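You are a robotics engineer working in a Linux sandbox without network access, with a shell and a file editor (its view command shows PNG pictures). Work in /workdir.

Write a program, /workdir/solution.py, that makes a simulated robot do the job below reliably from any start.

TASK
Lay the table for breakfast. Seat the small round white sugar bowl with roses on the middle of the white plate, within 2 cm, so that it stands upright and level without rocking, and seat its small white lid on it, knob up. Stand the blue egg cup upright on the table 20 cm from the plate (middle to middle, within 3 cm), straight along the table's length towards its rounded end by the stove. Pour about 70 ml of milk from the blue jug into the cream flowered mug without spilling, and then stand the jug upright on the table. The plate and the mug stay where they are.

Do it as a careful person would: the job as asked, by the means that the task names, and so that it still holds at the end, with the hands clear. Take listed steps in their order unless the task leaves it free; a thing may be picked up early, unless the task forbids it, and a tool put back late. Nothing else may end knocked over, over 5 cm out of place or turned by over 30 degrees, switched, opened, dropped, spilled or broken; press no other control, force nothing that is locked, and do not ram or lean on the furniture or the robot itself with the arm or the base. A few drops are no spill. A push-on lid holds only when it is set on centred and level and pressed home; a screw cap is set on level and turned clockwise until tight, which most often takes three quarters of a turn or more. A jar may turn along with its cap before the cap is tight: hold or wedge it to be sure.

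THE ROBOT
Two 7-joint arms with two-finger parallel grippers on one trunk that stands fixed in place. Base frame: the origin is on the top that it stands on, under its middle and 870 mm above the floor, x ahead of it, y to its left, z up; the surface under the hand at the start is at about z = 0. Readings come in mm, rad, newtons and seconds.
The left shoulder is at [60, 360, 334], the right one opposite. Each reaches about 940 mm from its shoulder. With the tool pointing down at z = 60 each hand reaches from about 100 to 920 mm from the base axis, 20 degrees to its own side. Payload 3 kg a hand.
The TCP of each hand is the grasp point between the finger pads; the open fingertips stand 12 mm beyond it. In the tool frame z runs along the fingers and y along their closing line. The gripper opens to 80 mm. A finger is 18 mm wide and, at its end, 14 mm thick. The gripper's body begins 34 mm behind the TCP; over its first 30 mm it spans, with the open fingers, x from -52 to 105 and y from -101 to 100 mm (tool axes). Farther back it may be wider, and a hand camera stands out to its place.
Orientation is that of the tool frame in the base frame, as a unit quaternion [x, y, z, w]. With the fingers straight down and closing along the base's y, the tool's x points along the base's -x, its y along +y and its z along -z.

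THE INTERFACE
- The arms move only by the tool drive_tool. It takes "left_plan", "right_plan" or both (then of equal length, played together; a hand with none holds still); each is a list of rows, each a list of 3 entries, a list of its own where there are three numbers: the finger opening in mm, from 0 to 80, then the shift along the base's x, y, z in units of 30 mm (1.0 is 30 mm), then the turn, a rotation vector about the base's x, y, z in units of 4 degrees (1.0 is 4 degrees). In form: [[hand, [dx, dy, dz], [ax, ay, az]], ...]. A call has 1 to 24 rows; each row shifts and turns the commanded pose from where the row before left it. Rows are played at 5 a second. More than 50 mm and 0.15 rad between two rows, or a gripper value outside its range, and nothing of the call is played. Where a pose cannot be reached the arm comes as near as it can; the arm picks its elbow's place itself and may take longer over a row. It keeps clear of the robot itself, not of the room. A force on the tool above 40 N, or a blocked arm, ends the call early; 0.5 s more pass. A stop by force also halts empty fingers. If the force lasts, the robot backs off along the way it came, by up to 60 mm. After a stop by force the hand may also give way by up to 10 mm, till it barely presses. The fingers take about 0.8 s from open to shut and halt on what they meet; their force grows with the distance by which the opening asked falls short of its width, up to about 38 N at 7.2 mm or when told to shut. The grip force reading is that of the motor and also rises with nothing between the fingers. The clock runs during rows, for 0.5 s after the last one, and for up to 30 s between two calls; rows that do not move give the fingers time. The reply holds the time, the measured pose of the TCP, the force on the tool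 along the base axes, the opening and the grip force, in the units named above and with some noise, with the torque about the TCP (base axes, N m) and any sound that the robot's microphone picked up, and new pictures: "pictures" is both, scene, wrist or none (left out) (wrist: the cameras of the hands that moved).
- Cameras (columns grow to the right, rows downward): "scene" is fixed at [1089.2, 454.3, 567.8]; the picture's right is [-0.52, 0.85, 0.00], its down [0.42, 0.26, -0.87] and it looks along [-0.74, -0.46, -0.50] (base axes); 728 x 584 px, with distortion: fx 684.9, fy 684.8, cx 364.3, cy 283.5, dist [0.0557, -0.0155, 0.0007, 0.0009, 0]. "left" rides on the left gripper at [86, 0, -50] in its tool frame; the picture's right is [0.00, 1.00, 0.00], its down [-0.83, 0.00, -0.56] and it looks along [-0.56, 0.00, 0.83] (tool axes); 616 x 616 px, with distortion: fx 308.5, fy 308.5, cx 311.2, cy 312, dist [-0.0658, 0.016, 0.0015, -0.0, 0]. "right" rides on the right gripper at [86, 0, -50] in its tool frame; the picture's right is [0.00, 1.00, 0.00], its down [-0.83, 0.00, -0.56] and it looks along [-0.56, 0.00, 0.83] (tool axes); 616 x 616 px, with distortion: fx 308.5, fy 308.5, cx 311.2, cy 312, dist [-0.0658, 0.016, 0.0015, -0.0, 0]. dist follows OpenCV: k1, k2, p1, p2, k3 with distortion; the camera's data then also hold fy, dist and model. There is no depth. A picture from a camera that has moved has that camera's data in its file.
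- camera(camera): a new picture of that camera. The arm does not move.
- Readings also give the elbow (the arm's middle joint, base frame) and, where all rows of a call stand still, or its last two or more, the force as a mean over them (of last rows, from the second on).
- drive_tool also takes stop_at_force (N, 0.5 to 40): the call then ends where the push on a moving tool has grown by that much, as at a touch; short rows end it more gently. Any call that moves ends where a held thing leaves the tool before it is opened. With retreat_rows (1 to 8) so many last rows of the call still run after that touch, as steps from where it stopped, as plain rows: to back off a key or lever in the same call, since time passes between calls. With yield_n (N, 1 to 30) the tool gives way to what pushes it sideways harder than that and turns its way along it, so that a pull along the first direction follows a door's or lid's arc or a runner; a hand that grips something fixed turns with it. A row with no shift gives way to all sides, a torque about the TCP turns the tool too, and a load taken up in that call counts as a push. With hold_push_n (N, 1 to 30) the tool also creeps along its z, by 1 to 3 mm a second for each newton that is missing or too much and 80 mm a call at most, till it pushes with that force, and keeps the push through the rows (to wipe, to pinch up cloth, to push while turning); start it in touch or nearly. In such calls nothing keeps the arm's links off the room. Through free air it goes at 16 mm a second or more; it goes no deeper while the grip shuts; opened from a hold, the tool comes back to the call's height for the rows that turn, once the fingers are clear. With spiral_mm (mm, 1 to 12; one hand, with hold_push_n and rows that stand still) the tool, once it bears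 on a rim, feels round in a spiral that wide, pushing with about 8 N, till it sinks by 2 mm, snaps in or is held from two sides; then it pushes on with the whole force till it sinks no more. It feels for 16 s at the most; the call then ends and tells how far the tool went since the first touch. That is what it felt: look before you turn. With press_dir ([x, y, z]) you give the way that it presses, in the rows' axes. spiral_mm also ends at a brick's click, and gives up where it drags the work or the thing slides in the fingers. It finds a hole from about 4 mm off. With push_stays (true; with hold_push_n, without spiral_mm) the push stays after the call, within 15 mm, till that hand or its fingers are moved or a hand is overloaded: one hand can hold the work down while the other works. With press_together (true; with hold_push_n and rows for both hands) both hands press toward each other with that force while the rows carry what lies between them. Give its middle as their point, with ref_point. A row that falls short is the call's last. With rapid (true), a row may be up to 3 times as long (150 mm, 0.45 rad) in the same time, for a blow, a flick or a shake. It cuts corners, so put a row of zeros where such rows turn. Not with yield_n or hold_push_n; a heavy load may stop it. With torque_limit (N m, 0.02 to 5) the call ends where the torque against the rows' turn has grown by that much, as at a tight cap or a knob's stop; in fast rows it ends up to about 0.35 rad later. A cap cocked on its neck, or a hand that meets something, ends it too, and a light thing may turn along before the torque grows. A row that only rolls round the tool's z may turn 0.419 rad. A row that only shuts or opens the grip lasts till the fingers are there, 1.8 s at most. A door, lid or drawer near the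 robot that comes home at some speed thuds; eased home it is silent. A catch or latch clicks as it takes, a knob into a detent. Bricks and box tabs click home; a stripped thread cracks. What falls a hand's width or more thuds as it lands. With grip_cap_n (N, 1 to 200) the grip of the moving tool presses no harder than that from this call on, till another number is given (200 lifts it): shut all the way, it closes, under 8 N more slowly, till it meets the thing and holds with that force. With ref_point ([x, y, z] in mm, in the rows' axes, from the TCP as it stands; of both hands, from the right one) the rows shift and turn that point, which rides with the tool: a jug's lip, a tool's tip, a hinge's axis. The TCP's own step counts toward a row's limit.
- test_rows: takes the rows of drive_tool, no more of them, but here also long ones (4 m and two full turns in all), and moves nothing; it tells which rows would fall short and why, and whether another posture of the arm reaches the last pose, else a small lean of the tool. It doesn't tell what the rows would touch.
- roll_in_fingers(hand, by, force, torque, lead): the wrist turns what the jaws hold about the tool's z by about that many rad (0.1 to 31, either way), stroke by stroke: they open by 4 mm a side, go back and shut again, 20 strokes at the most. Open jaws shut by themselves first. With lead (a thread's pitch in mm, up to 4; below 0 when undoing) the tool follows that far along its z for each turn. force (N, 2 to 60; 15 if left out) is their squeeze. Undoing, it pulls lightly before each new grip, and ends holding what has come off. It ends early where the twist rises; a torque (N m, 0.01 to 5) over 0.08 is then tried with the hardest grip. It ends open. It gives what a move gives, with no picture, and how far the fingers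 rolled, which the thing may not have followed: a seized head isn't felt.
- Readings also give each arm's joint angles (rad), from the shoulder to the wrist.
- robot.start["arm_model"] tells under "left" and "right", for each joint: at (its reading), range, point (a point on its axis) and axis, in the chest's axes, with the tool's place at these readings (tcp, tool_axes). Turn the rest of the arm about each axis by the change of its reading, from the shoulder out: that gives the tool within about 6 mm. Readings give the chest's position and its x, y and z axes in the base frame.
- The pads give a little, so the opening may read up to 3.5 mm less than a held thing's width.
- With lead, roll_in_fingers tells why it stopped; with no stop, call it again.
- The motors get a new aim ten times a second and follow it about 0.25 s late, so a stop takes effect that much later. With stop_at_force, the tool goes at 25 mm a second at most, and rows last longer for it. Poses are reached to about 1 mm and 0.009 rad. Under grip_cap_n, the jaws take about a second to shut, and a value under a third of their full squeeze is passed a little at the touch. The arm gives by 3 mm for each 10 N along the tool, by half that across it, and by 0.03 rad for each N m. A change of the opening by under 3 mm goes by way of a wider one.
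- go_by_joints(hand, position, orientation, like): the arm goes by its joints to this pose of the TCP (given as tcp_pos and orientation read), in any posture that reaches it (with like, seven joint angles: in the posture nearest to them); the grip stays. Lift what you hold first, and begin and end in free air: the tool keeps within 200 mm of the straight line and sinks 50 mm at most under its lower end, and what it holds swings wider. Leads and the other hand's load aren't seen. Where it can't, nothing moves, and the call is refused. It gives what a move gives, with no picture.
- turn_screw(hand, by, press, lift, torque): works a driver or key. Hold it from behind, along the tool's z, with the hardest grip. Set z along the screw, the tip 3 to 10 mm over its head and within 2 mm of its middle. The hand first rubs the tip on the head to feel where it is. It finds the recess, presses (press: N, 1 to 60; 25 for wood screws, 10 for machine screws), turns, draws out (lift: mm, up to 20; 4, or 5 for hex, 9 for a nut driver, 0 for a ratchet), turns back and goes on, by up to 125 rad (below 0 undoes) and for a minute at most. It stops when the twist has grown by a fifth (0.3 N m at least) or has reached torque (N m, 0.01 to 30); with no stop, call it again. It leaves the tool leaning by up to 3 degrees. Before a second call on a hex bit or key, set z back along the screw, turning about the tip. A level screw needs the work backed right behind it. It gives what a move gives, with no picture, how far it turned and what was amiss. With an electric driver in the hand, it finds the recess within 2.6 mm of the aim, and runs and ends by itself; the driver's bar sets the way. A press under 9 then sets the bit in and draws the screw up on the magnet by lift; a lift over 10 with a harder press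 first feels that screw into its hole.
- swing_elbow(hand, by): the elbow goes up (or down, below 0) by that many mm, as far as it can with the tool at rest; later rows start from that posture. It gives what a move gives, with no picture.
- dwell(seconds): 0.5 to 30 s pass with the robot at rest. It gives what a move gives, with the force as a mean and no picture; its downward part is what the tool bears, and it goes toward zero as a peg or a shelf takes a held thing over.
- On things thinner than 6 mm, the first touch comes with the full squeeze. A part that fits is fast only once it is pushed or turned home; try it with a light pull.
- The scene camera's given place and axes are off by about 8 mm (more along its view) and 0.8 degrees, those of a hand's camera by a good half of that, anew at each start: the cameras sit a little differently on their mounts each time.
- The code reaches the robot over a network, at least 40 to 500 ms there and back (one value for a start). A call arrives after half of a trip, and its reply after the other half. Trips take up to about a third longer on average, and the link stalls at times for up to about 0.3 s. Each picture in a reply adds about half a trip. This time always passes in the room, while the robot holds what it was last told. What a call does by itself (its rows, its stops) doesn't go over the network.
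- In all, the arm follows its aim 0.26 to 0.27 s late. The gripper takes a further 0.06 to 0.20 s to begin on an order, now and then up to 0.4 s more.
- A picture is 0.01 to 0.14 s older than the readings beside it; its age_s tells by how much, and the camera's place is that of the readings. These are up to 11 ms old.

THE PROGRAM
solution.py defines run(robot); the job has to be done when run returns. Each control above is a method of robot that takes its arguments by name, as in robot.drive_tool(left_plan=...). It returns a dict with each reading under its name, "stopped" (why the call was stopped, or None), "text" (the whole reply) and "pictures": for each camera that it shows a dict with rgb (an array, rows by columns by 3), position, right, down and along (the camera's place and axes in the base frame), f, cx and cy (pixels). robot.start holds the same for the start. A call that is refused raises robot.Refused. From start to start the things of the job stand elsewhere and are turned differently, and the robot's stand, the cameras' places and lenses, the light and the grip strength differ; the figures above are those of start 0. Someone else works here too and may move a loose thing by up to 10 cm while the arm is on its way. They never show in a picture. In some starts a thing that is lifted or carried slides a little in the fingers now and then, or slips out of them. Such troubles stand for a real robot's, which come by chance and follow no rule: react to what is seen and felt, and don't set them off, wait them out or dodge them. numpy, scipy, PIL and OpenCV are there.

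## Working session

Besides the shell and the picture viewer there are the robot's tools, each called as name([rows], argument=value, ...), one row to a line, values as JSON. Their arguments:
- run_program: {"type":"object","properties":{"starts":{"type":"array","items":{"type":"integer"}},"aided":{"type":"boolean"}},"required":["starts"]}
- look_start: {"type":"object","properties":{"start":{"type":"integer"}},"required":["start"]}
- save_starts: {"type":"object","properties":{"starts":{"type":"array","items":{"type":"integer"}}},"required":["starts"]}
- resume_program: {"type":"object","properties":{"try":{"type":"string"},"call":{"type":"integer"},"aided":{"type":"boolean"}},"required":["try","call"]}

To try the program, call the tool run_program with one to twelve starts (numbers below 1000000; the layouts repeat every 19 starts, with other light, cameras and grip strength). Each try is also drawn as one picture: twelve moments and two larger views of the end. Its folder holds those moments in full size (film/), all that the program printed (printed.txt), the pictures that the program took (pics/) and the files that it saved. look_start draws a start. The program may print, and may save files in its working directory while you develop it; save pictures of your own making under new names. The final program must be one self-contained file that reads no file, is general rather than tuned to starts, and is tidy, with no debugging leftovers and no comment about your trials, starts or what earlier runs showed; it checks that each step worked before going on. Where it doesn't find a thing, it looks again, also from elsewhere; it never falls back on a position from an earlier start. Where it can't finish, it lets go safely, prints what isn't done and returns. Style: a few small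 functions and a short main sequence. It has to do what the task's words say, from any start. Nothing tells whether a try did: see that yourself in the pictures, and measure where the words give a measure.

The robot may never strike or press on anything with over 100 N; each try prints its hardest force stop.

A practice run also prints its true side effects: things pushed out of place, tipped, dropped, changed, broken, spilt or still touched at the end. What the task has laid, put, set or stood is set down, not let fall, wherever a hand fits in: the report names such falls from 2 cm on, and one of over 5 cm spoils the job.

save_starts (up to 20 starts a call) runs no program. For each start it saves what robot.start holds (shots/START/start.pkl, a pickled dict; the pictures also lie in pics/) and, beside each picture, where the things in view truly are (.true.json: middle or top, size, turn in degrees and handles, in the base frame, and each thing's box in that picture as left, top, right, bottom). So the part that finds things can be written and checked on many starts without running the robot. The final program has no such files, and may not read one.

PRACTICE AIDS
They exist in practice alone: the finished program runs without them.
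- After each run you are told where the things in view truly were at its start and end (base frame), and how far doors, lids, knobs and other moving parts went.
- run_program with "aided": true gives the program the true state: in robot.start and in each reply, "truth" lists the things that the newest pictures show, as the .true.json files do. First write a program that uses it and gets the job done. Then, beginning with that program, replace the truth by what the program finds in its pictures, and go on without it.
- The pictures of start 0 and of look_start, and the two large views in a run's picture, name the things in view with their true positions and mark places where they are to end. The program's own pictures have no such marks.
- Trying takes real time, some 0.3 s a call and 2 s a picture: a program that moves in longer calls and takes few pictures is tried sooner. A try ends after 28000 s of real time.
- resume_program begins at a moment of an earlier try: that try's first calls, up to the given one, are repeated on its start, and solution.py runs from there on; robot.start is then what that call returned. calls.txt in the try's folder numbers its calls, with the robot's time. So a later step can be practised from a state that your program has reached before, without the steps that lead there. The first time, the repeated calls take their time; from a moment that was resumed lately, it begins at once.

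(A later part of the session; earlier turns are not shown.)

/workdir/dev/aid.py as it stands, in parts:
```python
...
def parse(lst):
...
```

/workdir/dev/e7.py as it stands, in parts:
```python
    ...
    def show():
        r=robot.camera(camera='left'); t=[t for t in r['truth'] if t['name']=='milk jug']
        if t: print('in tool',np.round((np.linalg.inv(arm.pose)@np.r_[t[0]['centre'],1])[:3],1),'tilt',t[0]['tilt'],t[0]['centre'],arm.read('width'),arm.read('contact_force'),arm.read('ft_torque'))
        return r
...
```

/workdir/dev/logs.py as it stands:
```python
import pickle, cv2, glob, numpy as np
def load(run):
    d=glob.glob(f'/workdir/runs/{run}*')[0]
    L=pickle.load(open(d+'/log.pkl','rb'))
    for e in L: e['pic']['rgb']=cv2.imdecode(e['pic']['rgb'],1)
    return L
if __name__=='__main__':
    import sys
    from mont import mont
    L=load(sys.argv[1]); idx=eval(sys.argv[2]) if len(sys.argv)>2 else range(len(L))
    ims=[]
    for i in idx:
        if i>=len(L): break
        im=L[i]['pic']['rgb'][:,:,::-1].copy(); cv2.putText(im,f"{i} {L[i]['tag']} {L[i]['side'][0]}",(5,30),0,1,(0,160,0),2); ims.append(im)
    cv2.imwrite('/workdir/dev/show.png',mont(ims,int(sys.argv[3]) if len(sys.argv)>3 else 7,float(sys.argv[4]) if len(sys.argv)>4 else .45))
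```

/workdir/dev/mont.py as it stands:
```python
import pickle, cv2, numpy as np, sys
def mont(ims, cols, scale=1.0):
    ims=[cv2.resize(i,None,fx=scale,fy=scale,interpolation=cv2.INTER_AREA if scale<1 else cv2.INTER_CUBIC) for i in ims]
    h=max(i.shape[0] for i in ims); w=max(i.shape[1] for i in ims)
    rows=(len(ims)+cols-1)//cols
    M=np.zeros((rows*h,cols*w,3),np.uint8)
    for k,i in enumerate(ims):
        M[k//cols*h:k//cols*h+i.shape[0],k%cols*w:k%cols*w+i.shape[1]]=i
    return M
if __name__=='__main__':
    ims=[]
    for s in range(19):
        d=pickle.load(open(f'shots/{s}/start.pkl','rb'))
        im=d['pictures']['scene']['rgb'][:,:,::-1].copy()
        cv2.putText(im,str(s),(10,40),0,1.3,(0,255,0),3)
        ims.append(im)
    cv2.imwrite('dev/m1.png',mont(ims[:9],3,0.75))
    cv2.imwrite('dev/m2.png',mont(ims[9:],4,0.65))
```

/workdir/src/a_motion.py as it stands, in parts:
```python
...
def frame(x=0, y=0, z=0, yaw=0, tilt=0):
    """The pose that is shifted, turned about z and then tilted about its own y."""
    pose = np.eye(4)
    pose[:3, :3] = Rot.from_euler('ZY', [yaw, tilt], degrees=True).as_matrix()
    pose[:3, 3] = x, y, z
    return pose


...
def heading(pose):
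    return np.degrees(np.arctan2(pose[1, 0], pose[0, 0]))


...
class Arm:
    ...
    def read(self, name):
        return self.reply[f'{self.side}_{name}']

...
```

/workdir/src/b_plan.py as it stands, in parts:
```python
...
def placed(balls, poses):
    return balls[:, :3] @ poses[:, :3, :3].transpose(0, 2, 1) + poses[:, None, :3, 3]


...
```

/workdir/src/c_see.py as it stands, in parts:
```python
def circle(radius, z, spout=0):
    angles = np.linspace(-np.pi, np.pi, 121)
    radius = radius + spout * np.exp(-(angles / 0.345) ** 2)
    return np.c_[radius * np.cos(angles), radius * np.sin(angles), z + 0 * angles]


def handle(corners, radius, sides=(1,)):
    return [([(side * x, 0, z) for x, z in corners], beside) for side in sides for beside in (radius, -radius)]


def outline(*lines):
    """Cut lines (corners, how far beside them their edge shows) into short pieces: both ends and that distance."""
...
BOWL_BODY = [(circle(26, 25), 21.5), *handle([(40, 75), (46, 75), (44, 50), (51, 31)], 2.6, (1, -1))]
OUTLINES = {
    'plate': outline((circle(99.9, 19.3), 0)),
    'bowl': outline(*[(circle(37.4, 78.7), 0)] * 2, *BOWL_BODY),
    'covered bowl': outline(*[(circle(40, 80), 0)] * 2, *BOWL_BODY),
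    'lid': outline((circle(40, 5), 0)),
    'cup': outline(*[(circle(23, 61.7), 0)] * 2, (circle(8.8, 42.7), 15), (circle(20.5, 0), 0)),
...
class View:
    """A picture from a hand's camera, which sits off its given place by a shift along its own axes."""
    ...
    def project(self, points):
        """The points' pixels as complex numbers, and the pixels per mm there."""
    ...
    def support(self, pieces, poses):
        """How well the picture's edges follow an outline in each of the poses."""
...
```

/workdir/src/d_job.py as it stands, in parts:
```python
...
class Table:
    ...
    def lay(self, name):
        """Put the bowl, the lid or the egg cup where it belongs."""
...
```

```bash
cd /workdir; cut -c1-260 runs/028_start33/printed.txt | sed 's/^survey \(#[0-9]* t [0-9]*\).*| bowl/survey \1 bowl/' | head -90
```

```text
survey #0 t 23 bowl err [-2.8 -1.4  0. ] yaw 0 | lid err [-2.3 -2.5  0. ]
plan 404 -> #0 bowl left score 0.90 lean -0 spin 180 height 72 to [176. -30.  72.] t 60
   #6 look bowl score 0.67 moved [2.5 0.7 0. ] -64 err [-0.3 -0.7  0. ] yaw -64
plan 426 -> #0 bowl left score 0.90 lean -0 spin -0 height 72 to [176. -30.  72.] t 82
   #7 look bowl score 0.69 moved [ 2.  -0.2  0. ] 64 err [ 1.8 -0.9  0. ] yaw 0
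plan 407 -> #0 bowl left score 0.90 lean -0 spin 180 height 72 to [176. -30.  72.] t 102
   #8 look bowl score 0.66 moved [-1.6  0.2  0. ] -82 err [ 0.2 -0.7  0. ] yaw -82
plan 398 -> #0 bowl left score 0.90 lean -0 spin 180 height 72 to [176. -30.  72.] t 122
   #9 look bowl score 0.72 moved [0.9 0.7 0. ] 83 err [ 1.1 -0.   0. ] yaw 2
plan 408 -> #0 bowl left score 0.90 lean -0 spin 180 height 72 to [176. -30.  72.] t 141
   #10 look bowl score 0.65 moved [-1.8 -0.4  0. ] -59 err [-0.7 -0.5  0. ] yaw -58
plan 420 -> #0 bowl left score 0.90 lean -0 spin -0 height 72 to [176. -30.  72.] t 163
   #11 look bowl score 0.66 moved [ 2.2 -0.   0. ] 58 err [ 1.5 -0.5  0. ] yaw 1
plan 408 -> #0 bowl left score 0.90 lean -0 spin 180 height 72 to [176. -30.  72.] t 185
   #12 look bowl score 0.66 moved [-2.  0.  0.] -56 err [-0.5 -0.5  0. ] yaw -56
plan 420 -> #0 bowl left score 0.90 lean -0 spin -0 height 72 to [176. -30.  72.] t 206
   #13 look bowl score 0.67 moved [1.8 0.2 0. ] 57 err [ 1.3 -0.3  0. ] yaw 2
plan 408 -> #0 bowl left score 0.90 lean -0 spin 180 height 72 to [176. -30.  72.] t 226
   #14 look bowl score 0.65 moved [-1.8  0.   0. ] -52 err [-0.5 -0.3  0. ] yaw -51
plan 408 -> #0 bowl left score 0.90 lean -0 spin -0 height 72 to [176. -30.  72.] t 248
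   #15 look bowl score 0.66 moved [ 2.  -0.2  0. ] 53 err [ 1.5 -0.5  0. ] yaw 2
plan 408 -> #0 bowl left score 0.90 lean -0 spin 180 height 72 to [176. -30.  72.] t 268
   #16 look bowl score 0.67 moved [-0.7 -1.3  0. ] -51 err [ 0.8 -1.8  0. ] yaw -50
plan 408 -> #0 bowl left score 0.90 lean -0 spin -0 height 72 to [176. -30.  72.] t 289
   #17 look bowl score 0.67 moved [0.4 1.3 0. ] 50 err [ 1.3 -0.5  0. ] yaw 1
plan 408 -> #0 bowl left score 0.90 lean -0 spin 180 height 72 to [176. -30.  72.] t 311
   #18 look bowl score 0.66 moved [-1.8 -0.2  0. ] -50 err [-0.5 -0.7  0. ] yaw -49
plan 408 -> #0 bowl left score 0.90 lean -0 spin -0 height 72 to [176. -30.  72.] t 331
   #19 look bowl score 0.67 moved [2.  0.2 0. ] 50 err [ 1.5 -0.5  0. ] yaw 1
plan 408 -> #0 bowl left score 0.90 lean -0 spin 180 height 72 to [176. -30.  72.] t 351
   #20 look bowl score 0.65 moved [-2.  0.  0.] 80 err [-0.5 -0.5  0. ] yaw 82
plan 411 -> #0 bowl left score 0.89 lean -0 spin 180 height 72 to [176. -30.  72.] t 373
   #21 look bowl score 0.73 moved [ 1.4 -0.9  0. ] -83 err [ 0.9 -1.4  0. ] yaw -1
plan 404 -> #0 bowl left score 0.90 lean -0 spin 180 height 72 to [176. -30.  72.] t 394
   #22 look bowl score 0.67 moved [-0.4 -0.2  0. ] -52 err [ 0.4 -1.6  0. ] yaw -53
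plan 408 -> #0 bowl left score 0.90 lean -0 spin -0 height 72 to [176. -30.  72.] t 415
   #23 look bowl score 0.66 moved [0.9 1.3 0. ] 54 err [ 1.3 -0.3  0. ] yaw 1
plan 408 -> #0 bowl left score 0.90 lean -0 spin 180 height 72 to [176. -30.  72.] t 435
   #24 look bowl score 0.65 moved [-1.4 -0.2  0. ] -57 err [-0.  -0.5  0. ] yaw -56
plan 420 -> #0 bowl left score 0.90 lean -0 spin -0 height 72 to [176. -30.  72.] t 458
   #25 look bowl score 0.67 moved [ 1.6 -0.2  0. ] 58 err [ 1.5 -0.7  0. ] yaw 2
plan 408 -> #0 bowl left score 0.90 lean -0 spin 180 height 72 to [176. -30.  72.] t 478
   #26 look bowl score 0.66 moved [-0.7 -0.9  0. ] -49 err [ 0.9 -1.6  0. ] yaw -48
plan 408 -> #0 bowl left score 0.90 lean -0 spin -0 height 72 to [176. -30.  72.] t 500
   #27 look bowl score 0.67 moved [0.9 1.1 0. ] 48 err [ 1.8 -0.5  0. ] yaw 0
plan 405 -> #0 bowl left score 0.90 lean -0 spin 180 height 72 to [176. -30.  72.] t 520
   #28 look bowl score 0.65 moved [-1.3 -1.1  0. ] -80 err [ 0.4 -1.6  0. ] yaw -80
plan 398 -> #0 bowl left score 0.90 lean -0 spin 180 height 72 to [176. -30.  72.] t 539
   #29 look bowl score 0.72 moved [0.2 1.6 0. ] 82 err [ 0.7 -0.   0. ] yaw 2
plan 408 -> #0 bowl left score 0.90 lean -0 spin 180 height 72 to [176. -30.  72.] t 558
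   #30 look bowl score 0.66 moved [-0.9 -0.4  0. ] -53 err [-0.2 -0.5  0. ] yaw -52
plan 408 -> #0 bowl left score 0.90 lean -0 spin -0 height 72 to [176. -30.  72.] t 579
   #31 look bowl score 0.67 moved [ 1.6 -0.2  0. ] 52 err [ 1.4 -0.7  0. ] yaw 1
plan 408 -> #0 bowl left score 0.90 lean -0 spin 180 height 72 to [176. -30.  72.] t 600
   #32 look bowl score 0.64 moved [-2.   0.2  0. ] 82 err [-0.6 -0.5  0. ] yaw 84
plan 411 -> #0 bowl left score 0.90 lean -0 spin 180 height 72 to [176. -30.  72.] t 622
   #33 look bowl score 0.72 moved [ 1.3 -1.1  0. ] -84 err [ 0.7 -1.6  0. ] yaw 0
plan 404 -> #0 bowl left score 0.90 lean -0 spin 180 height 72 to [176. -30.  72.] t 643
   #34 look bowl score 0.66 moved [-1.1  0.7  0. ] -50 err [-0.4 -0.9  0. ] yaw -50
plan 408 -> #0 bowl left score 0.90 lean -0 spin -0 height 72 to [176. -30.  72.] t 664
   #35 look bowl score 0.67 moved [2.  0.4 0. ] 51 err [ 1.6 -0.5  0. ] yaw 1
plan 408 -> #0 bowl left score 0.90 lean -0 spin 180 height 72 to [176. -30.  72.] t 685
   #36 look bowl score 0.66 moved [-2.  0.  0.] -57 err [-0.4 -0.5  0. ] yaw -56
plan 420 -> #0 bowl left score 0.90 lean -0 spin -0 height 72 to [176. -30.  72.] t 707
   #37 look bowl score 0.68 moved [1.8 0.  0. ] 56 err [ 1.4 -0.5  0. ] yaw 0
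plan 405 -> #0 bowl left score 0.90 lean -0 spin 180 height 72 to [176. -30.  72.] t 727
   #38 look bowl score 0.65 moved [-1.8  0.   0. ] 85 err [-0.4 -0.5  0. ] yaw 86
plan 402 -> #0 bowl left score 0.90 lean -0 spin 180 height 72 to [176. -30.  72.] t 750
   #39 look bowl score 0.72 moved [ 1.1 -0.7  0. ] -87 err [ 0.7 -1.1  0. ] yaw -2
plan 404 -> #0 bowl left score 0.90 lean -0 spin 180 height 72 to [176. -30.  72.] t 771
   #40 look bowl score 0.66 moved [-0.2 -0.4  0. ] -60 err [ 0.5 -1.6  0. ] yaw -62
plan 426 -> #0 bowl left score 0.90 lean -0 spin -0 height 72 to [176. -30.  72.] t 794
   #41 look bowl score 0.68 moved [0.9 0.7 0. ] 62 err [ 1.4 -0.9  0. ] yaw 0
plan 406 -> #0 bowl left score 0.90 lean -0 spin 180 height 72 to [176. -30.  72.] t 815
   #42 look bowl score 0.66 moved [-1.6  0.2  0. ] 86 err [-0.2 -0.7  0. ] yaw 86
plan 402 -> #0 bowl left score 0.90 lean -0 spin 180 height 72 to [176. -30.  72.] t 837
   #43 look bowl score 0.72 moved [ 0.7 -0.9  0. ] -87 err [ 0.5 -1.6  0. ] yaw -1
plan 404 -> #0 bowl left score 0.90 lean -0 spin 180 height 72 to [176. -30.  72.] t 858
   #44 look bowl score 0.65 moved [-0.2  0.2  0. ] -84 err [ 0.3 -1.4  0. ] yaw -85
plan 421 -> #0 bowl left score 0.90 lean -0 spin 180 height 72 to [176. -30.  72.] t 877
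   #45 look bowl score 0.71 moved [0.9 0.9 0. ] 86 err [ 1.2 -0.5  0. ] yaw 1
plan 408 -> #0 bowl left score 0.90 lean -0 spin 180 height 72 to [176. -30.  72.] t 897
   #46 look bowl score 0.66 moved [-1.6  0.   0. ] 84 err [-0.4 -0.5  0. ] yaw 86
plan 402 -> #0 bowl left score 0.90 lean -0 spin 180 height 72 to [176. -30.  72.] t 919
   #47 look bowl score 0.72 moved [ 0.9 -0.9  0. ] -87 err [ 0.5 -1.4  0. ] yaw -2
plan 404 -> #0 bowl left score 0.90 lean -0 spin 180 height 72 to [176. -30.  72.] t 940
   #48 look bowl score 0.66 moved [-0.4  0.7  0. ] -54 err [ 0.1 -0.7  0. ] yaw -56
plan 420 -> #0 bowl left score 0.90 lean -0 spin -0 height 72 to [176. -30.  72.] t 962
   #49 look bowl score 0.67 moved [1.3 0.  0. ] 56 err [ 1.4 -0.7  0. ] yaw 1
plan 408 -> #0 bowl left score 0.90 lean -0 spin 180 height 72 to [176. -30.  72.] t 983
```

```bash
cd /workdir; cut -c1-330 runs/028_start29/printed.txt | sed 's/^survey \(#[0-9]* t [0-9]*\).*| bowl/survey \1 bowl/' | head -60; head -8 runs/028_start36/printed.txt | cut -c1-250; head -8 runs/028_start25/printed.txt | cut -c1-250
```

```text
survey #0 t 25 bowl err [-1.   0.3  0. ] yaw 0 | lid err [-1.7 -0.3  0. ]
plan 174 -> #0 bowl left score 0.72 lean -25 spin -0 height 50 to [290.  54.  50.] t 68
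   #6 look bowl score 0.62 moved [ 2.2 -1.2  0. ] 68 err [ 1.3 -1.   0. ] yaw 68
plan 119 -> #0 bowl left score 0.68 lean -25 spin -0 height 50 to [290.  54.  50.] t 86
   #7 look bowl score 0.72 moved [-0.2  1.   0. ] -68 err [1.1 0.1 0. ] yaw 0
plan 174 -> #0 bowl left score 0.72 lean -25 spin -0 height 50 to [290.  54.  50.] t 107
   #8 look bowl score 0.62 moved [0.2 0.2 0. ] 66 err [1.3 0.3 0. ] yaw 66
plan 131 -> #0 bowl left score 0.68 lean -25 spin -0 height 50 to [290.  54.  50.] t 125
   #9 look bowl score 0.72 moved [-0.   0.2  0. ] -68 err [1.3 0.5 0. ] yaw -1
plan 180 -> #0 bowl left score 0.72 lean -25 spin -0 height 50 to [290.  54.  50.] t 145
   #10 look bowl score 0.60 moved [1.8 0.8 0. ] -74 err [3.1 1.3 0. ] yaw -74
plan 141 -> #0 bowl left score 0.44 lean -15 spin 130 height 50 to [290.  54.  50.] t 165
   #11 look bowl score 0.66 moved [-2.3 -1.3  0. ] 74 err [0.7 0.  0. ] yaw -1
plan 180 -> #0 bowl left score 0.72 lean -25 spin -0 height 50 to [290.  54.  50.] t 185
   #12 look bowl score 0.64 moved [ 0.6 -1.   0. ] 69 err [ 1.4 -1.   0. ] yaw 68
plan 119 -> #0 bowl left score 0.68 lean -25 spin -0 height 50 to [290.  54.  50.] t 204
   #13 look bowl score 0.72 moved [-0.4  1.4  0. ] -70 err [0.9 0.4 0. ] yaw -2
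plan 180 -> #0 bowl left score 0.72 lean -25 spin -0 height 50 to [290.  54.  50.] t 225
   #14 look bowl score 0.64 moved [ 0.2 -1.8  0. ] 69 err [ 1.2 -1.4  0. ] yaw 68
plan 119 -> #0 bowl left score 0.68 lean -25 spin -0 height 50 to [290.  54.  50.] t 244
   #15 look bowl score 0.73 moved [-0.4  1.8  0. ] -69 err [0.8 0.4 0. ] yaw -2
plan 180 -> #0 bowl left score 0.72 lean -25 spin -0 height 50 to [290.  54.  50.] t 264
   #16 look bowl score 0.64 moved [ 0.6 -1.4  0. ] 70 err [ 1.4 -1.   0. ] yaw 68
plan 119 -> #0 bowl left score 0.68 lean -25 spin -0 height 50 to [290.  54.  50.] t 284
   #17 look bowl score 0.73 moved [-0.4  1.6  0. ] -69 err [1.  0.6 0. ] yaw -1
plan 180 -> #0 bowl left score 0.72 lean -25 spin -0 height 50 to [290.  54.  50.] t 304
   #18 look bowl score 0.62 moved [ 0.4 -0.8  0. ] 66 err [ 1.4 -0.2  0. ] yaw 65
Setback: it found no way there; nothing moved.
survey #19 t 329 bowl err [-1.3  0.4  0. ] yaw -1 | lid err [-2.  -0.4  0. ]
plan 180 -> #1 bowl left score 0.68 lean -25 spin -0 height 50 to [290.  54.  50.] t 364
   #25 look bowl score 0.64 moved [ 3.1 -1.4  0. ] 64 err [ 1.8 -1.   0. ] yaw 63
plan 131 -> #0 bowl left score 0.62 lean -15 spin -0 height 50 to [290.  54.  50.] t 383
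   #26 look bowl score 0.68 moved [-0.4  0.8  0. ] -62 err [ 1.4 -0.1  0. ] yaw 0
plan 174 -> #0 bowl left score 0.72 lean -25 spin -0 height 50 to [290.  54.  50.] t 403
   #27 look bowl score 0.64 moved [ 0.2 -0.8  0. ] 66 err [ 1.6 -1.   0. ] yaw 67
plan 119 -> #0 bowl left score 0.68 lean -25 spin -0 height 50 to [290.  54.  50.] t 422
   #28 look bowl score 0.71 moved [-0.4  1.4  0. ] -68 err [1.2 0.5 0. ] yaw -2
plan 180 -> #1 bowl left score 0.68 lean -25 spin -0 height 50 to [290.  54.  50.] t 442
   #29 look bowl score 0.64 moved [-0.  -1.4  0. ] 69 err [ 1.2 -0.9  0. ] yaw 68
plan 119 -> #1 bowl left score 0.64 lean -25 spin -0 height 50 to [290.  54.  50.] t 461
   #30 look bowl score 0.72 moved [0. 1. 0.] -68 err [1.2 0.1 0. ] yaw -1
plan 180 -> #0 bowl left score 0.72 lean -25 spin -0 height 50 to [290.  54.  50.] t 481
   #31 look bowl score 0.62 moved [ 0.4 -0.8  0. ] 64 err [ 1.6 -0.7  0. ] yaw 64
plan 131 -> #2 bowl left score 0.58 lean -15 spin -0 height 50 to [290.  54.  50.] t 500
   #32 look bowl score 0.69 moved [-0.6  0.6  0. ] -68 err [ 0.9 -0.1  0. ] yaw -4
plan 156 -> #1 bowl left score 0.68 lean -25 spin -0 height 50 to [290.  54.  50.] t 520
   #33 look bowl score 0.62 moved [ 0.6 -0.8  0. ] 69 err [ 1.5 -0.9  0. ] yaw 65
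plan 131 -> #0 bowl left score 0.61 lean -25 spin -0 height 50 to [290.  54.  50.] t 539
   #34 look bowl score 0.70 moved [-1.   1.2  0. ] -66 err [0.5 0.3 0. ] yaw -0
plan 174 -> #0 bowl left score 0.72 lean -25 spin -0 height 50 to [290.  54.  50.] t 559
   #35 look bowl score 0.62 moved [ 0.8 -1.   0. ] 62 err [ 1.4 -0.7  0. ] yaw 61
plan 125 -> #0 bowl left score 0.64 lean -15 spin -0 height 50 to [290.  54.  50.] t 578
   #36 look bowl score 0.68 moved [-0.4  0.9  0. ] -62 err [0.9 0.2 0. ] yaw -0
plan 174 -> #0 bowl left score 0.72 lean -25 spin -0 height 50 to [290.  54.  50.] t 598
   #37 look bowl score 0.62 moved [ 0.2 -1.   0. ] 62 err [ 1.1 -0.9  0. ] yaw 61
plan 125 -> #0 bowl left score 0.64 lean -15 spin -0 height 50 to [290.  54.  50.] t 617
   #38 look bowl score 0.68 moved [-0.4  0.8  0. ] -62 err [ 0.7 -0.   0. ] yaw -0
plan 174 -> #1 bowl left score 0.68 lean -25 spin -0 height 50 to [290.  54.  50.] t 637
   #39 look bowl score 0.62 moved [ 0.6 -0.4  0. ] 66 err [ 1.3 -0.4  0. ] yaw 65
plan 131 -> #3 bowl left score 0.54 lean -15 spin -0 height 50 to [290.  54.  50.] t 656
survey #0 t 28 plate err [-1.2 -1.5  0. ] | jug err [-4.3 -1.2  0. ] yaw -2 | cup err [-0.1 -0.   0. ] | mug err [-1.2 -0.5  0. ] yaw -1 | bowl err [-1.7 -0.5  0. ] yaw -2 | lid err [-1.4 -0.3  0. ]
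plan 203 -> #44 bowl left score 0.07 lean -15 spin 50 height 50 to [163.  32.  50.] t 93
   #6 look bowl score 0.66 moved [3.4 0.5 0. ] -0 err [ 1.6 -0.   0. ] yaw -2
   grip 75.6 20.1 [-0.8, -0.2, 0.4] None
   #7 look plate score 0.39 moved [1.7 1.4 0. ] 0 err [ 0.6 -0.1  0. ]
   #7 grasp_seen bowl score 0.63 moved [ 0.2  0.7 -0.3] 1 err [3.5 0.1 0.5] yaw -2
   contact 0.8
   #8 look bowl score 0.66 moved [-1.6 -1.8  0. ] 4 err [1.  0.1 0. ] yaw 2
survey #0 t 24 plate err [-0.9 -1.3  0. ] | jug err [ 0.  -1.4  0. ] yaw -0 | cup err [-1.1 -1.   0. ] | mug err [-1.2 -1.6  0. ] yaw 0 | bowl err [ 1.  -2.5  0. ] yaw 1 | lid err [ 0.2 -1.2  0. ]
plan 156 -> #0 bowl left score 0.08 lean 33 spin 155 height 72 to [477. -45.  72.] t 61
   #6 look bowl score 0.76 moved [-1.7  2.   0. ] -0 err [-0.8 -0.5  0. ] yaw 0
   grip 76.3 21.3 [-1.5, -0.4, 1.1] None
   #7 look plate score 0.59 moved [0.6 0.  0. ] 0 err [-0.3 -1.3  0. ]
   #7 grasp_seen bowl score 0.48 moved [0.8 0.2 0. ] 0 err [-0.3 -0.6  1.9] yaw -0
   contact 1.7
   #8 look bowl score 0.73 moved [ 0.  -0.2  0. ] 1 err [-0.3 -0.5  0. ] yaw 0
```

```bash
cd /workdir; cat > dev/common.py <<'E'
import sys; sys.path.insert(0,'/workdir/dev')
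exec(''.join(open(f'/workdir/src/{n}.py').read() for n in ('a_motion','b_plan','c_see')))
import logs, lay, pickle, glob
from mont import mont
def truth(e): return lay.parse(e['pic']['truth'] or [],frame)
def draw(im,v,pieces,P,c,k=2):
    (a,s),(b,_)=(v.project(placed(x,P[None])) for x in pieces[:2])
    q=(a+b)/2+1j*(b-a)/abs(b-a)*pieces[2]*s
    for p in q[0]: cv2.circle(im,(int((p.real+.5)*k),int((p.imag+.5)*k)),1,c,-1)
def crop(e,v,at,half,k,items):
    im=cv2.resize(e['pic']['rgb'][:,:,::-1].copy(),None,fx=k,fy=k,interpolation=cv2.INTER_CUBIC)
    for pieces,P,c in items: draw(im,v,pieces,P,c,k)
    p=v.project(np.array(at))[0]; return cv2.getRectSubPix(im,(2*half*k,2*half*k),(float(p.real*k),float(p.imag*k)))
E
cat > dev/t1.py <<'E'
exec(open('dev/common.py').read())
ims=[]
for run,idx in (('028_start33',(6,7,9)),('028_start29',(6,7,11))):
    L=logs.load(run)
    for i in idx:
        e=L[i]; v=View(e['pic'],e['shift']); T=truth(e)['bowl']; P=e['fits'][0][2]; Q=frame(*P[:3,3],heading(T))
        H=outline(*BOWL_BODY[1:])
        ims.append(crop(e,v,P[:3,3]+(0,0,55),160,2,[(H,Q,(0,255,0)),(H,P,(0,0,255))]))
cv2.imwrite('dev/show.png',mont(ims,3,1))
E
python dev/t1.py
```

```text
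(no output)
```

View /workdir/dev/show.png

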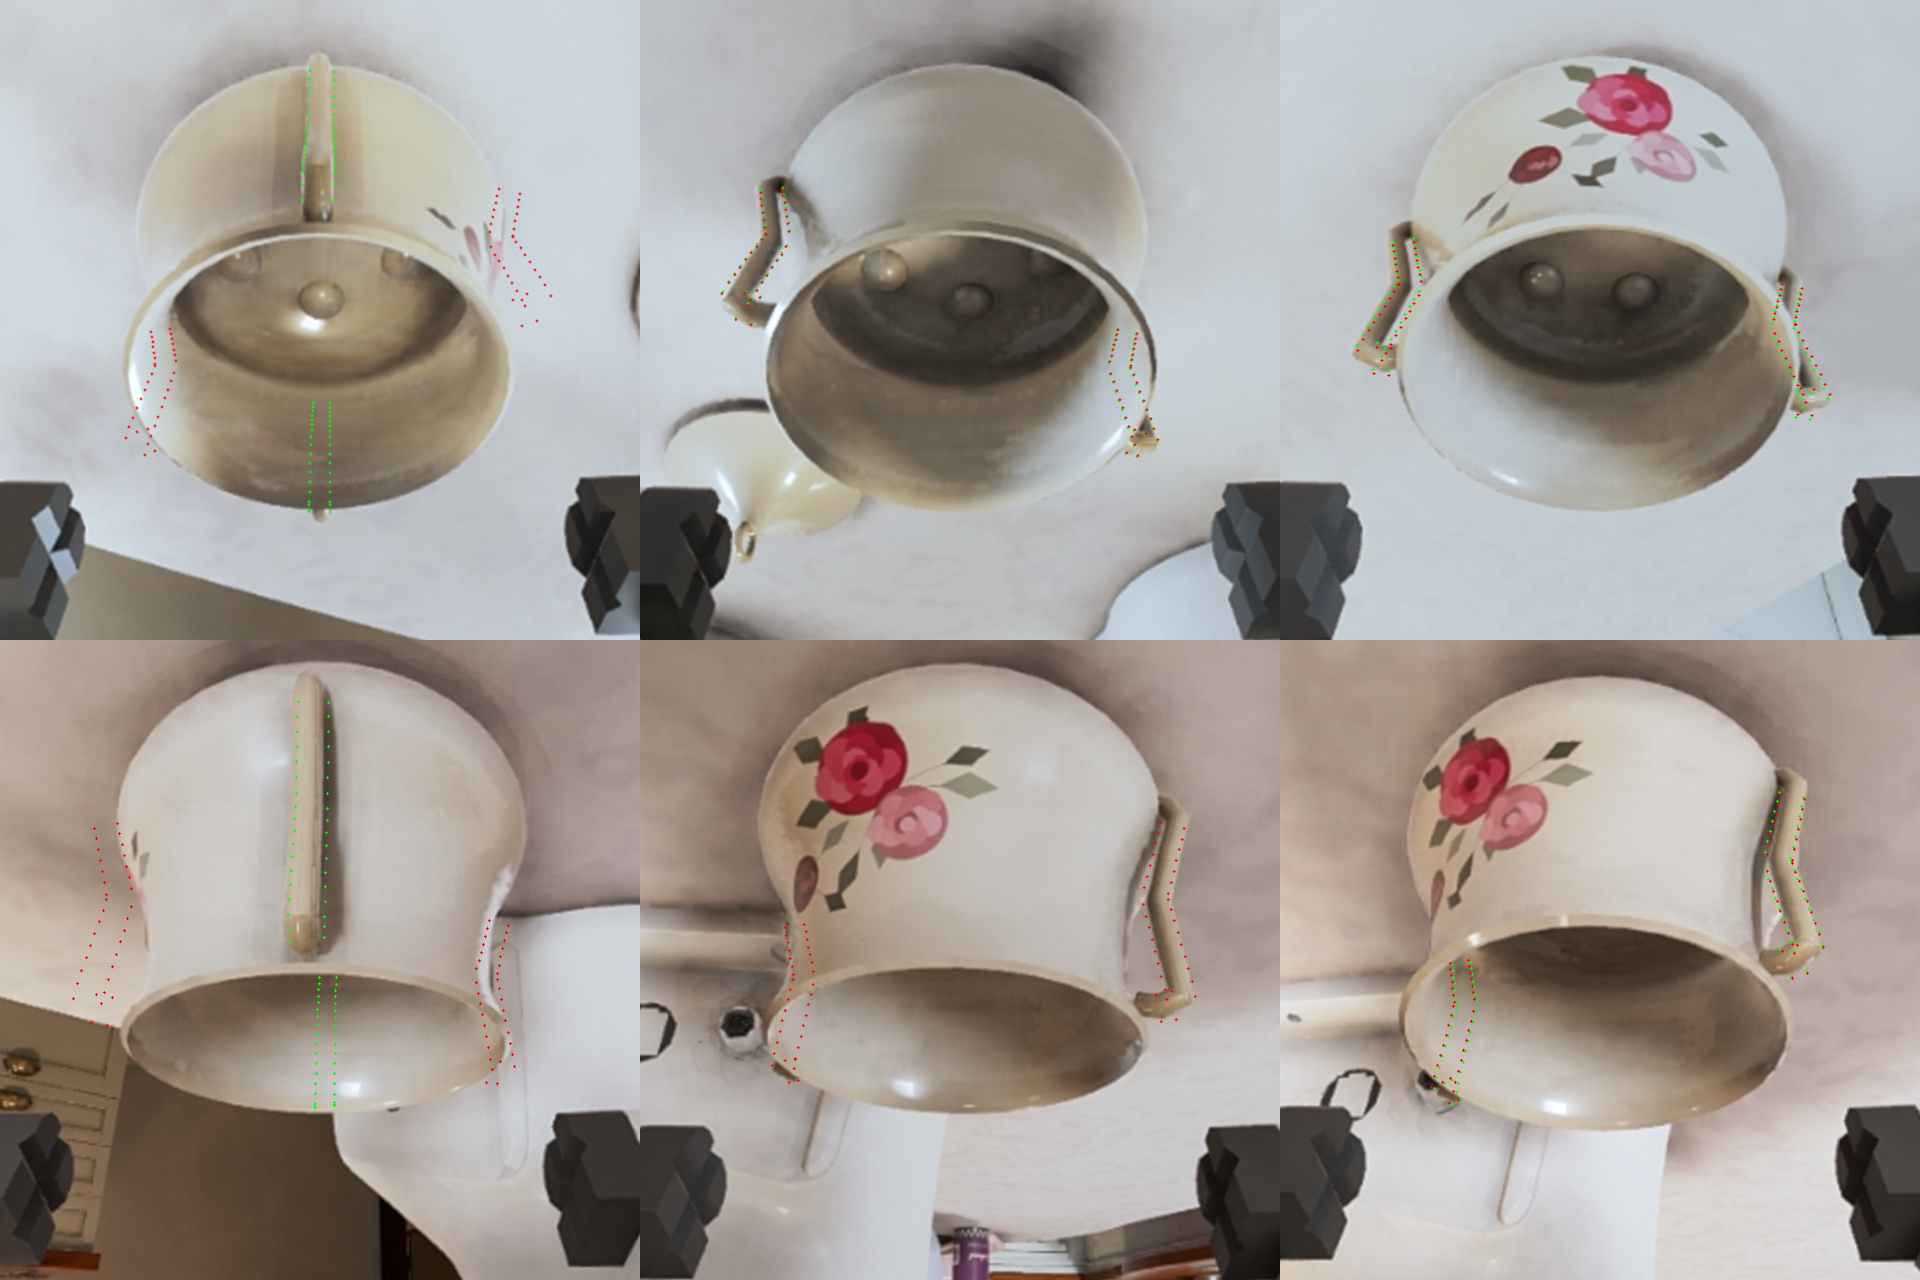

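```bash
cd /workdir; sed -n '48,70p' runs/028_start25/calls.txt; echo; grep -n -i "refus" runs/028_start*/calls.txt | head; grep -c "" runs/028_start*/calls.txt; grep -h -B3 -A1 "Setback" runs/028_start33/printed.txt runs/028_start29/printed.txt | cut -c1-300 | grep -v "^survey" | tail -60
```

```text
48 121.0 s test_rows
49 122.8 s drive_tool
50 122.9 s camera
51 125.2 s drive_tool
52 126.6 s drive_tool
53 128.6 s drive_tool
54 129.8 s drive_tool
55 131.6 s drive_tool
56 131.7 s camera
57 132.7 s drive_tool
58 134.2 s drive_tool
59 139.0 s go_by_joints
60 140.2 s drive_tool
61 140.3 s camera
62 143.1 s go_by_joints
63 143.2 s camera
64 145.3 s go_by_joints
65 145.4 s camera
66 147.9 s go_by_joints
67 148.2 s camera
68 151.0 s go_by_joints
69 151.1 s camera
70 153.1 s go_by_joints

runs/028_start25/calls.txt:167
runs/028_start29/calls.txt:590
runs/028_start33/calls.txt:844
runs/028_start36/calls.txt:216
   #92 grasp_seen lid score 0.68 moved [-1.   0.1 -0.1] 0 err [-0.5  0.1  0.8]
   contact -0.9
   #93 look lid score 0.84 moved [ 2.2 -3.1  0. ] 0 err [ 0.1 -0.2  0. ]
Setback: the lid is off its place.
--
   #17 look bowl score 0.73 moved [-0.4  1.6  0. ] -69 err [1.  0.6 0. ] yaw -1
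plan 180 -> #0 bowl left score 0.72 lean -25 spin -0 height 50 to [290.  54.  50.] t 304
   #18 look bowl score 0.62 moved [ 0.4 -0.8  0. ] 66 err [ 1.4 -0.2  0. ] yaw 65
Setback: it found no way there; nothing moved.
--
   #45 look bowl score 0.62 moved [ 0.8 -1.4  0. ] 0 err [ 1.3 -0.8  0. ] yaw 0
   grip 75.1 22.8 [0.5, 0.8, 0.1] None
   #46 look plate score 0.20 moved [ 1.4 -1.4  0. ] 0 err [ 0.5 -1.2  0. ]
Setback: the plate is not where it was.
   contact 6.2
--
   #55 look bowl score 0.62 moved [ 0.  -0.8  0. ] -4 err [ 1.  -1.3  0. ] yaw -4
   grip 75.7 22.6 [0.3, 0.4, -0.6] None
   STOP stopped in row 9 (left hand): the held thing left the tool; the commanded pose is now the measured one at [ 148. -130.  116.] aim [291.  55. 116.] t 888.3 F [-0.3, 0.3, -0.4] w 0.3 q [0.531, 0.326, 0.812, 2.484, 0.613, 0.302, -1.756] ["left joints allow a turn about the tool's z of: [3.142, 
Setback: the left arm stopped: stopped in row 9 (left hand): the held thing left the tool; the commanded pose is now the measured one.
--
   #62 look bowl score 0.63 moved [2.8 0.2 0. ] 0 err [1.6 0.4 0. ] yaw 0
   grip 74.1 22.9 [-0.4, 0.2, -0.4] None
   #63 look plate score 0.16 moved [ 1.3 -1.4  0. ] 0 err [ 0.2 -1.3  0. ]
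Setback: the plate is not where it was.
   contact 4.3
--
   #72 look bowl score 0.62 moved [1.6 1.2 0. ] 0 err [ 1.2 -0.9  0. ] yaw 0
   grip 74.0 22.8 [-1.3, -0.2, -0.3] None
   #73 look plate score 0.16 moved [ 1.5 -1.1  0. ] 0 err [ 0.8 -0.8  0. ]
Setback: the plate is not where it was.
   contact 3.4
--
   #80 look bowl score 0.62 moved [ 2.2 -0.6  0. ] 1 err [ 1.2 -0.7  0. ] yaw 0
   grip 75.4 23.2 [-1.4, -1.1, 2.6] None
   #81 look plate score 0.22 moved [ 0.8 -0.6  0. ] 0 err [-0.2 -0.4  0. ]
Setback: the plate is not where it was.
   contact 2.0
Setback: it found no way there; nothing moved.
```

```bash
cd /workdir; cat > dev/t2.py <<'E'
exec(open('dev/common.py').read())
D=[]
for run in ('028_start33','028_start29','028_start36','028_start25','024_start26','024_start25'):
    L=logs.load(run); n=0
    for i,e in enumerate(L):
        for kind,g,P,s in e.get('fits',[]):
            if kind=='bowl' and 'bowl' in truth(e):
                n+=1
                if run[-2:] in ('33','29') and 8<n and i<80 and i%5: continue
                v=View(e['pic'],e['shift']); v.colours=None; D.append((run,i,v,frame(*P[:3,3],heading(truth(e)['bowl']))))
print(len(D))
turns=np.array([frame(yaw=y) for y in np.arange(-180,180,1.5)])
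def sc(p):
    H=outline(*handle(np.reshape(p[1:],(-1,2)),p[0])); t=np.array([frame(yaw=y+h) for y in (-2,-1,0,1,2) for h in (0,180)])
    return np.mean([v.support(H,P@t).max() for _,_,v,P in D])
p=np.array([2.6,40,75,46,75,44,50,51,31]); best=sc(p); print(best)
for it in range(5):
    for k in range(len(p)):
        if k in (1,8): continue
        for d in (.5,-.5):
            q=p.copy(); q[k]+=d*(0.4 if k==0 else 1); s=sc(q)
            if s>best: p,best=q,s
print(p,best)
H=outline(*handle(np.reshape(p[1:],(-1,2)),p[0]))
for run,i,v,P in D:
    s=v.support(H,P@turns); s=np.maximum(s[:120],s[120:]); ang=np.arange(0,180,1.5); off=abs((ang+90)%180-90)
    print(run[-2:],i,f'{s[off<8].max():.2f} {s[off>=12].max():.2f}',end=' | ')
E
python dev/t2.py
```

```text
75
0.7009539245457036
[ 2.4 40.  75.  45.5 74.  44.5 50.  51.5 31. ] 0.7417547730995318
33 6 0.65 0.40 | 33 7 0.82 0.32 | 33 8 0.71 0.39 | 33 9 0.65 0.29 | 33 10 0.70 0.37 | 33 11 0.79 0.32 | 33 12 0.69 0.45 | 33 13 0.79 0.28 | 33 15 0.81 0.28 | 33 20 0.66 0.41 | 33 25 0.81 0.33 | 33 30 0.71 0.42 | 33 35 0.79 0.30 | 33 40 0.67 0.36 | 33 45 0.75 0.24 | 33 50 0.67 0.41 | 33 55 0.78 0.31 | 33 60 0.65 0.42 | 33 65 0.80 0.26 | 33 70 0.66 0.35 | 33 75 0.80 0.43 | 33 80 0.72 0.42 | 33 81 0.80 0.29 | 33 82 0.79 0.36 | 33 83 0.73 0.48 | 33 84 0.77 0.35 | 33 85 0.71 0.41 | 33 86 0.74 0.32 | 33 87 0.82 0.31 | 33 88 0.73 0.31 | 33 89 0.90 0.32 | 33 90 0.87 0.45 | 33 92 0.35 0.14 | 33 101 0.20 0.14 | 29 6 0.92 0.39 | 29 7 0.90 0.54 | 29 8 0.94 0.40 | 29 9 0.89 0.55 | 29 10 0.90 0.46 | 29 11 0.86 0.59 | 29 12 0.91 0.40 | 29 13 0.87 0.51 | 29 15 0.88 0.53 | 29 25 0.92 0.45 | 29 30 0.89 0.56 | 29 35 0.85 0.39 | 29 40 0.87 0.48 | 29 45 0.84 0.43 | 29 55 0.83 0.38 | 29 70 0.85 0.33 | 29 80 0.87 0.29 | 29 88 0.29 0.07 | 29 89 0.47 0.41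 | 29 90 0.34 0.10 | 29 92 0.77 0.21 | 36 6 0.78 0.41 | 36 7 0.77 0.49 | 36 8 0.77 0.51 | 36 10 0.53 0.17 | 25 6 0.72 0.10 | 25 7 0.46 0.39 | 25 8 0.36 0.10 | 25 10 0.38 0.15 | 26 6 0.74 0.52 | 26 7 0.91 0.46 | 26 14 0.79 0.50 | 26 15 0.83 0.45 | 26 16 0.85 0.36 | 26 17 0.79 0.40 | 26 20 0.84 0.46 | 25 6 0.47 -0.26 | 25 7 0.50 0.10 | 25 8 0.71 0.42 | 25 9 0.26 0.05 | 25 12 0.56 0.19 | 
```

```bash
cd /workdir; cat > dev/t3.py <<'E'
exec(open('dev/common.py').read())
ims=[]
for run,idx in (('028_start29',(46,63,89,92,98,99)),('028_start36',(7,26)),('028_start25',(24,25,26)),('024_start26',(16,))):
    L=logs.load(run)
    for i in idx:
        e=L[i]; v=View(e['pic'],e['shift']); k=e['fits'][0][0]; T=truth(e).get(k,e['fits'][0][2])
        im=e['pic']['rgb'][:,:,::-1].copy(); draw(im,v,OUTLINES[k],T,(0,255,0),1); cv2.putText(im,f"{run[-2:]} #{i} {k} {e['fits'][0][3]:.2f}",(5,600),0,1,(0,0,255),2); ims.append(im)
cv2.imwrite('dev/show.png',mont(ims,4,.75))
E
python dev/t3.py; grep -A8 "#90 " runs/028_start33/printed.txt | cut -c1-200; grep -B12 -A3 "#92 look" runs/028_start33/printed.txt | cut -c1-200
```

```text
   #90 look bowl score 0.58 moved [-0.9 -0.   0. ] -70 err [ 1.5 -0.4  0. ] yaw -70
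plan 600 -> #0 lid left score 0.84 lean -0 spin 180 height 114 to [175. -26. 114.] t 1826
   #91 look lid score 0.89 moved [2.6 2.  0. ] 0 err [ 0.3 -0.5  0. ]
   grip 3.5 20.5 [-0.8, 1.5, 4.4] None
   #92 look bowl score 0.72 moved [-1.5 -0.6  0. ] 70 err [-0.  -1.1  0. ] yaw -1
   #92 grasp_seen lid score 0.68 moved [-1.   0.1 -0.1] 0 err [-0.5  0.1  0.8]
   contact -0.9
   #93 look lid score 0.84 moved [ 2.2 -3.1  0. ] 0 err [ 0.1 -0.2  0. ]
Setback: the lid is off its place.
plan 403 -> #0 bowl left score 0.90 lean -0 spin 180 height 72 to [176. -30.  72.] t 1763
   #87 look bowl score 0.66 moved [-0.2 -0.2  0. ] -88 err [ 1.5 -0.   0. ] yaw 0
plan 406 -> #0 bowl left score 0.90 lean -0 spin 180 height 72 to [176. -30.  72.] t 1783
   #88 look bowl score 0.55 moved [0. 0. 0.] 0 err [ 1.5 -0.   0. ] yaw 0
   grip 72.5 20.5 [0.6, 1.0, 0.6] None
   #89 look plate score 0.36 moved [0.6 3.1 0. ] 0 err [-0.6  0.6  0. ]
   #89 grasp_seen bowl score 0.62 moved [ 0.2 -1.  -0.9] 0 err [ 1.  -0.2  0.6] yaw -1
   contact 0.4
   #90 look bowl score 0.58 moved [-0.9 -0.   0. ] -70 err [ 1.5 -0.4  0. ] yaw -70
plan 600 -> #0 lid left score 0.84 lean -0 spin 180 height 114 to [175. -26. 114.] t 1826
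   #91 look lid score 0.89 moved [2.6 2.  0. ] 0 err [ 0.3 -0.5  0. ]
   grip 3.5 20.5 [-0.8, 1.5, 4.4] None
   #92 look bowl score 0.72 moved [-1.5 -0.6  0. ] 70 err [-0.  -1.1  0. ] yaw -1
   #92 grasp_seen lid score 0.68 moved [-1.   0.1 -0.1] 0 err [-0.5  0.1  0.8]
   contact -0.9
   #93 look lid score 0.84 moved [ 2.2 -3.1  0. ] 0 err [ 0.1 -0.2  0. ]
```

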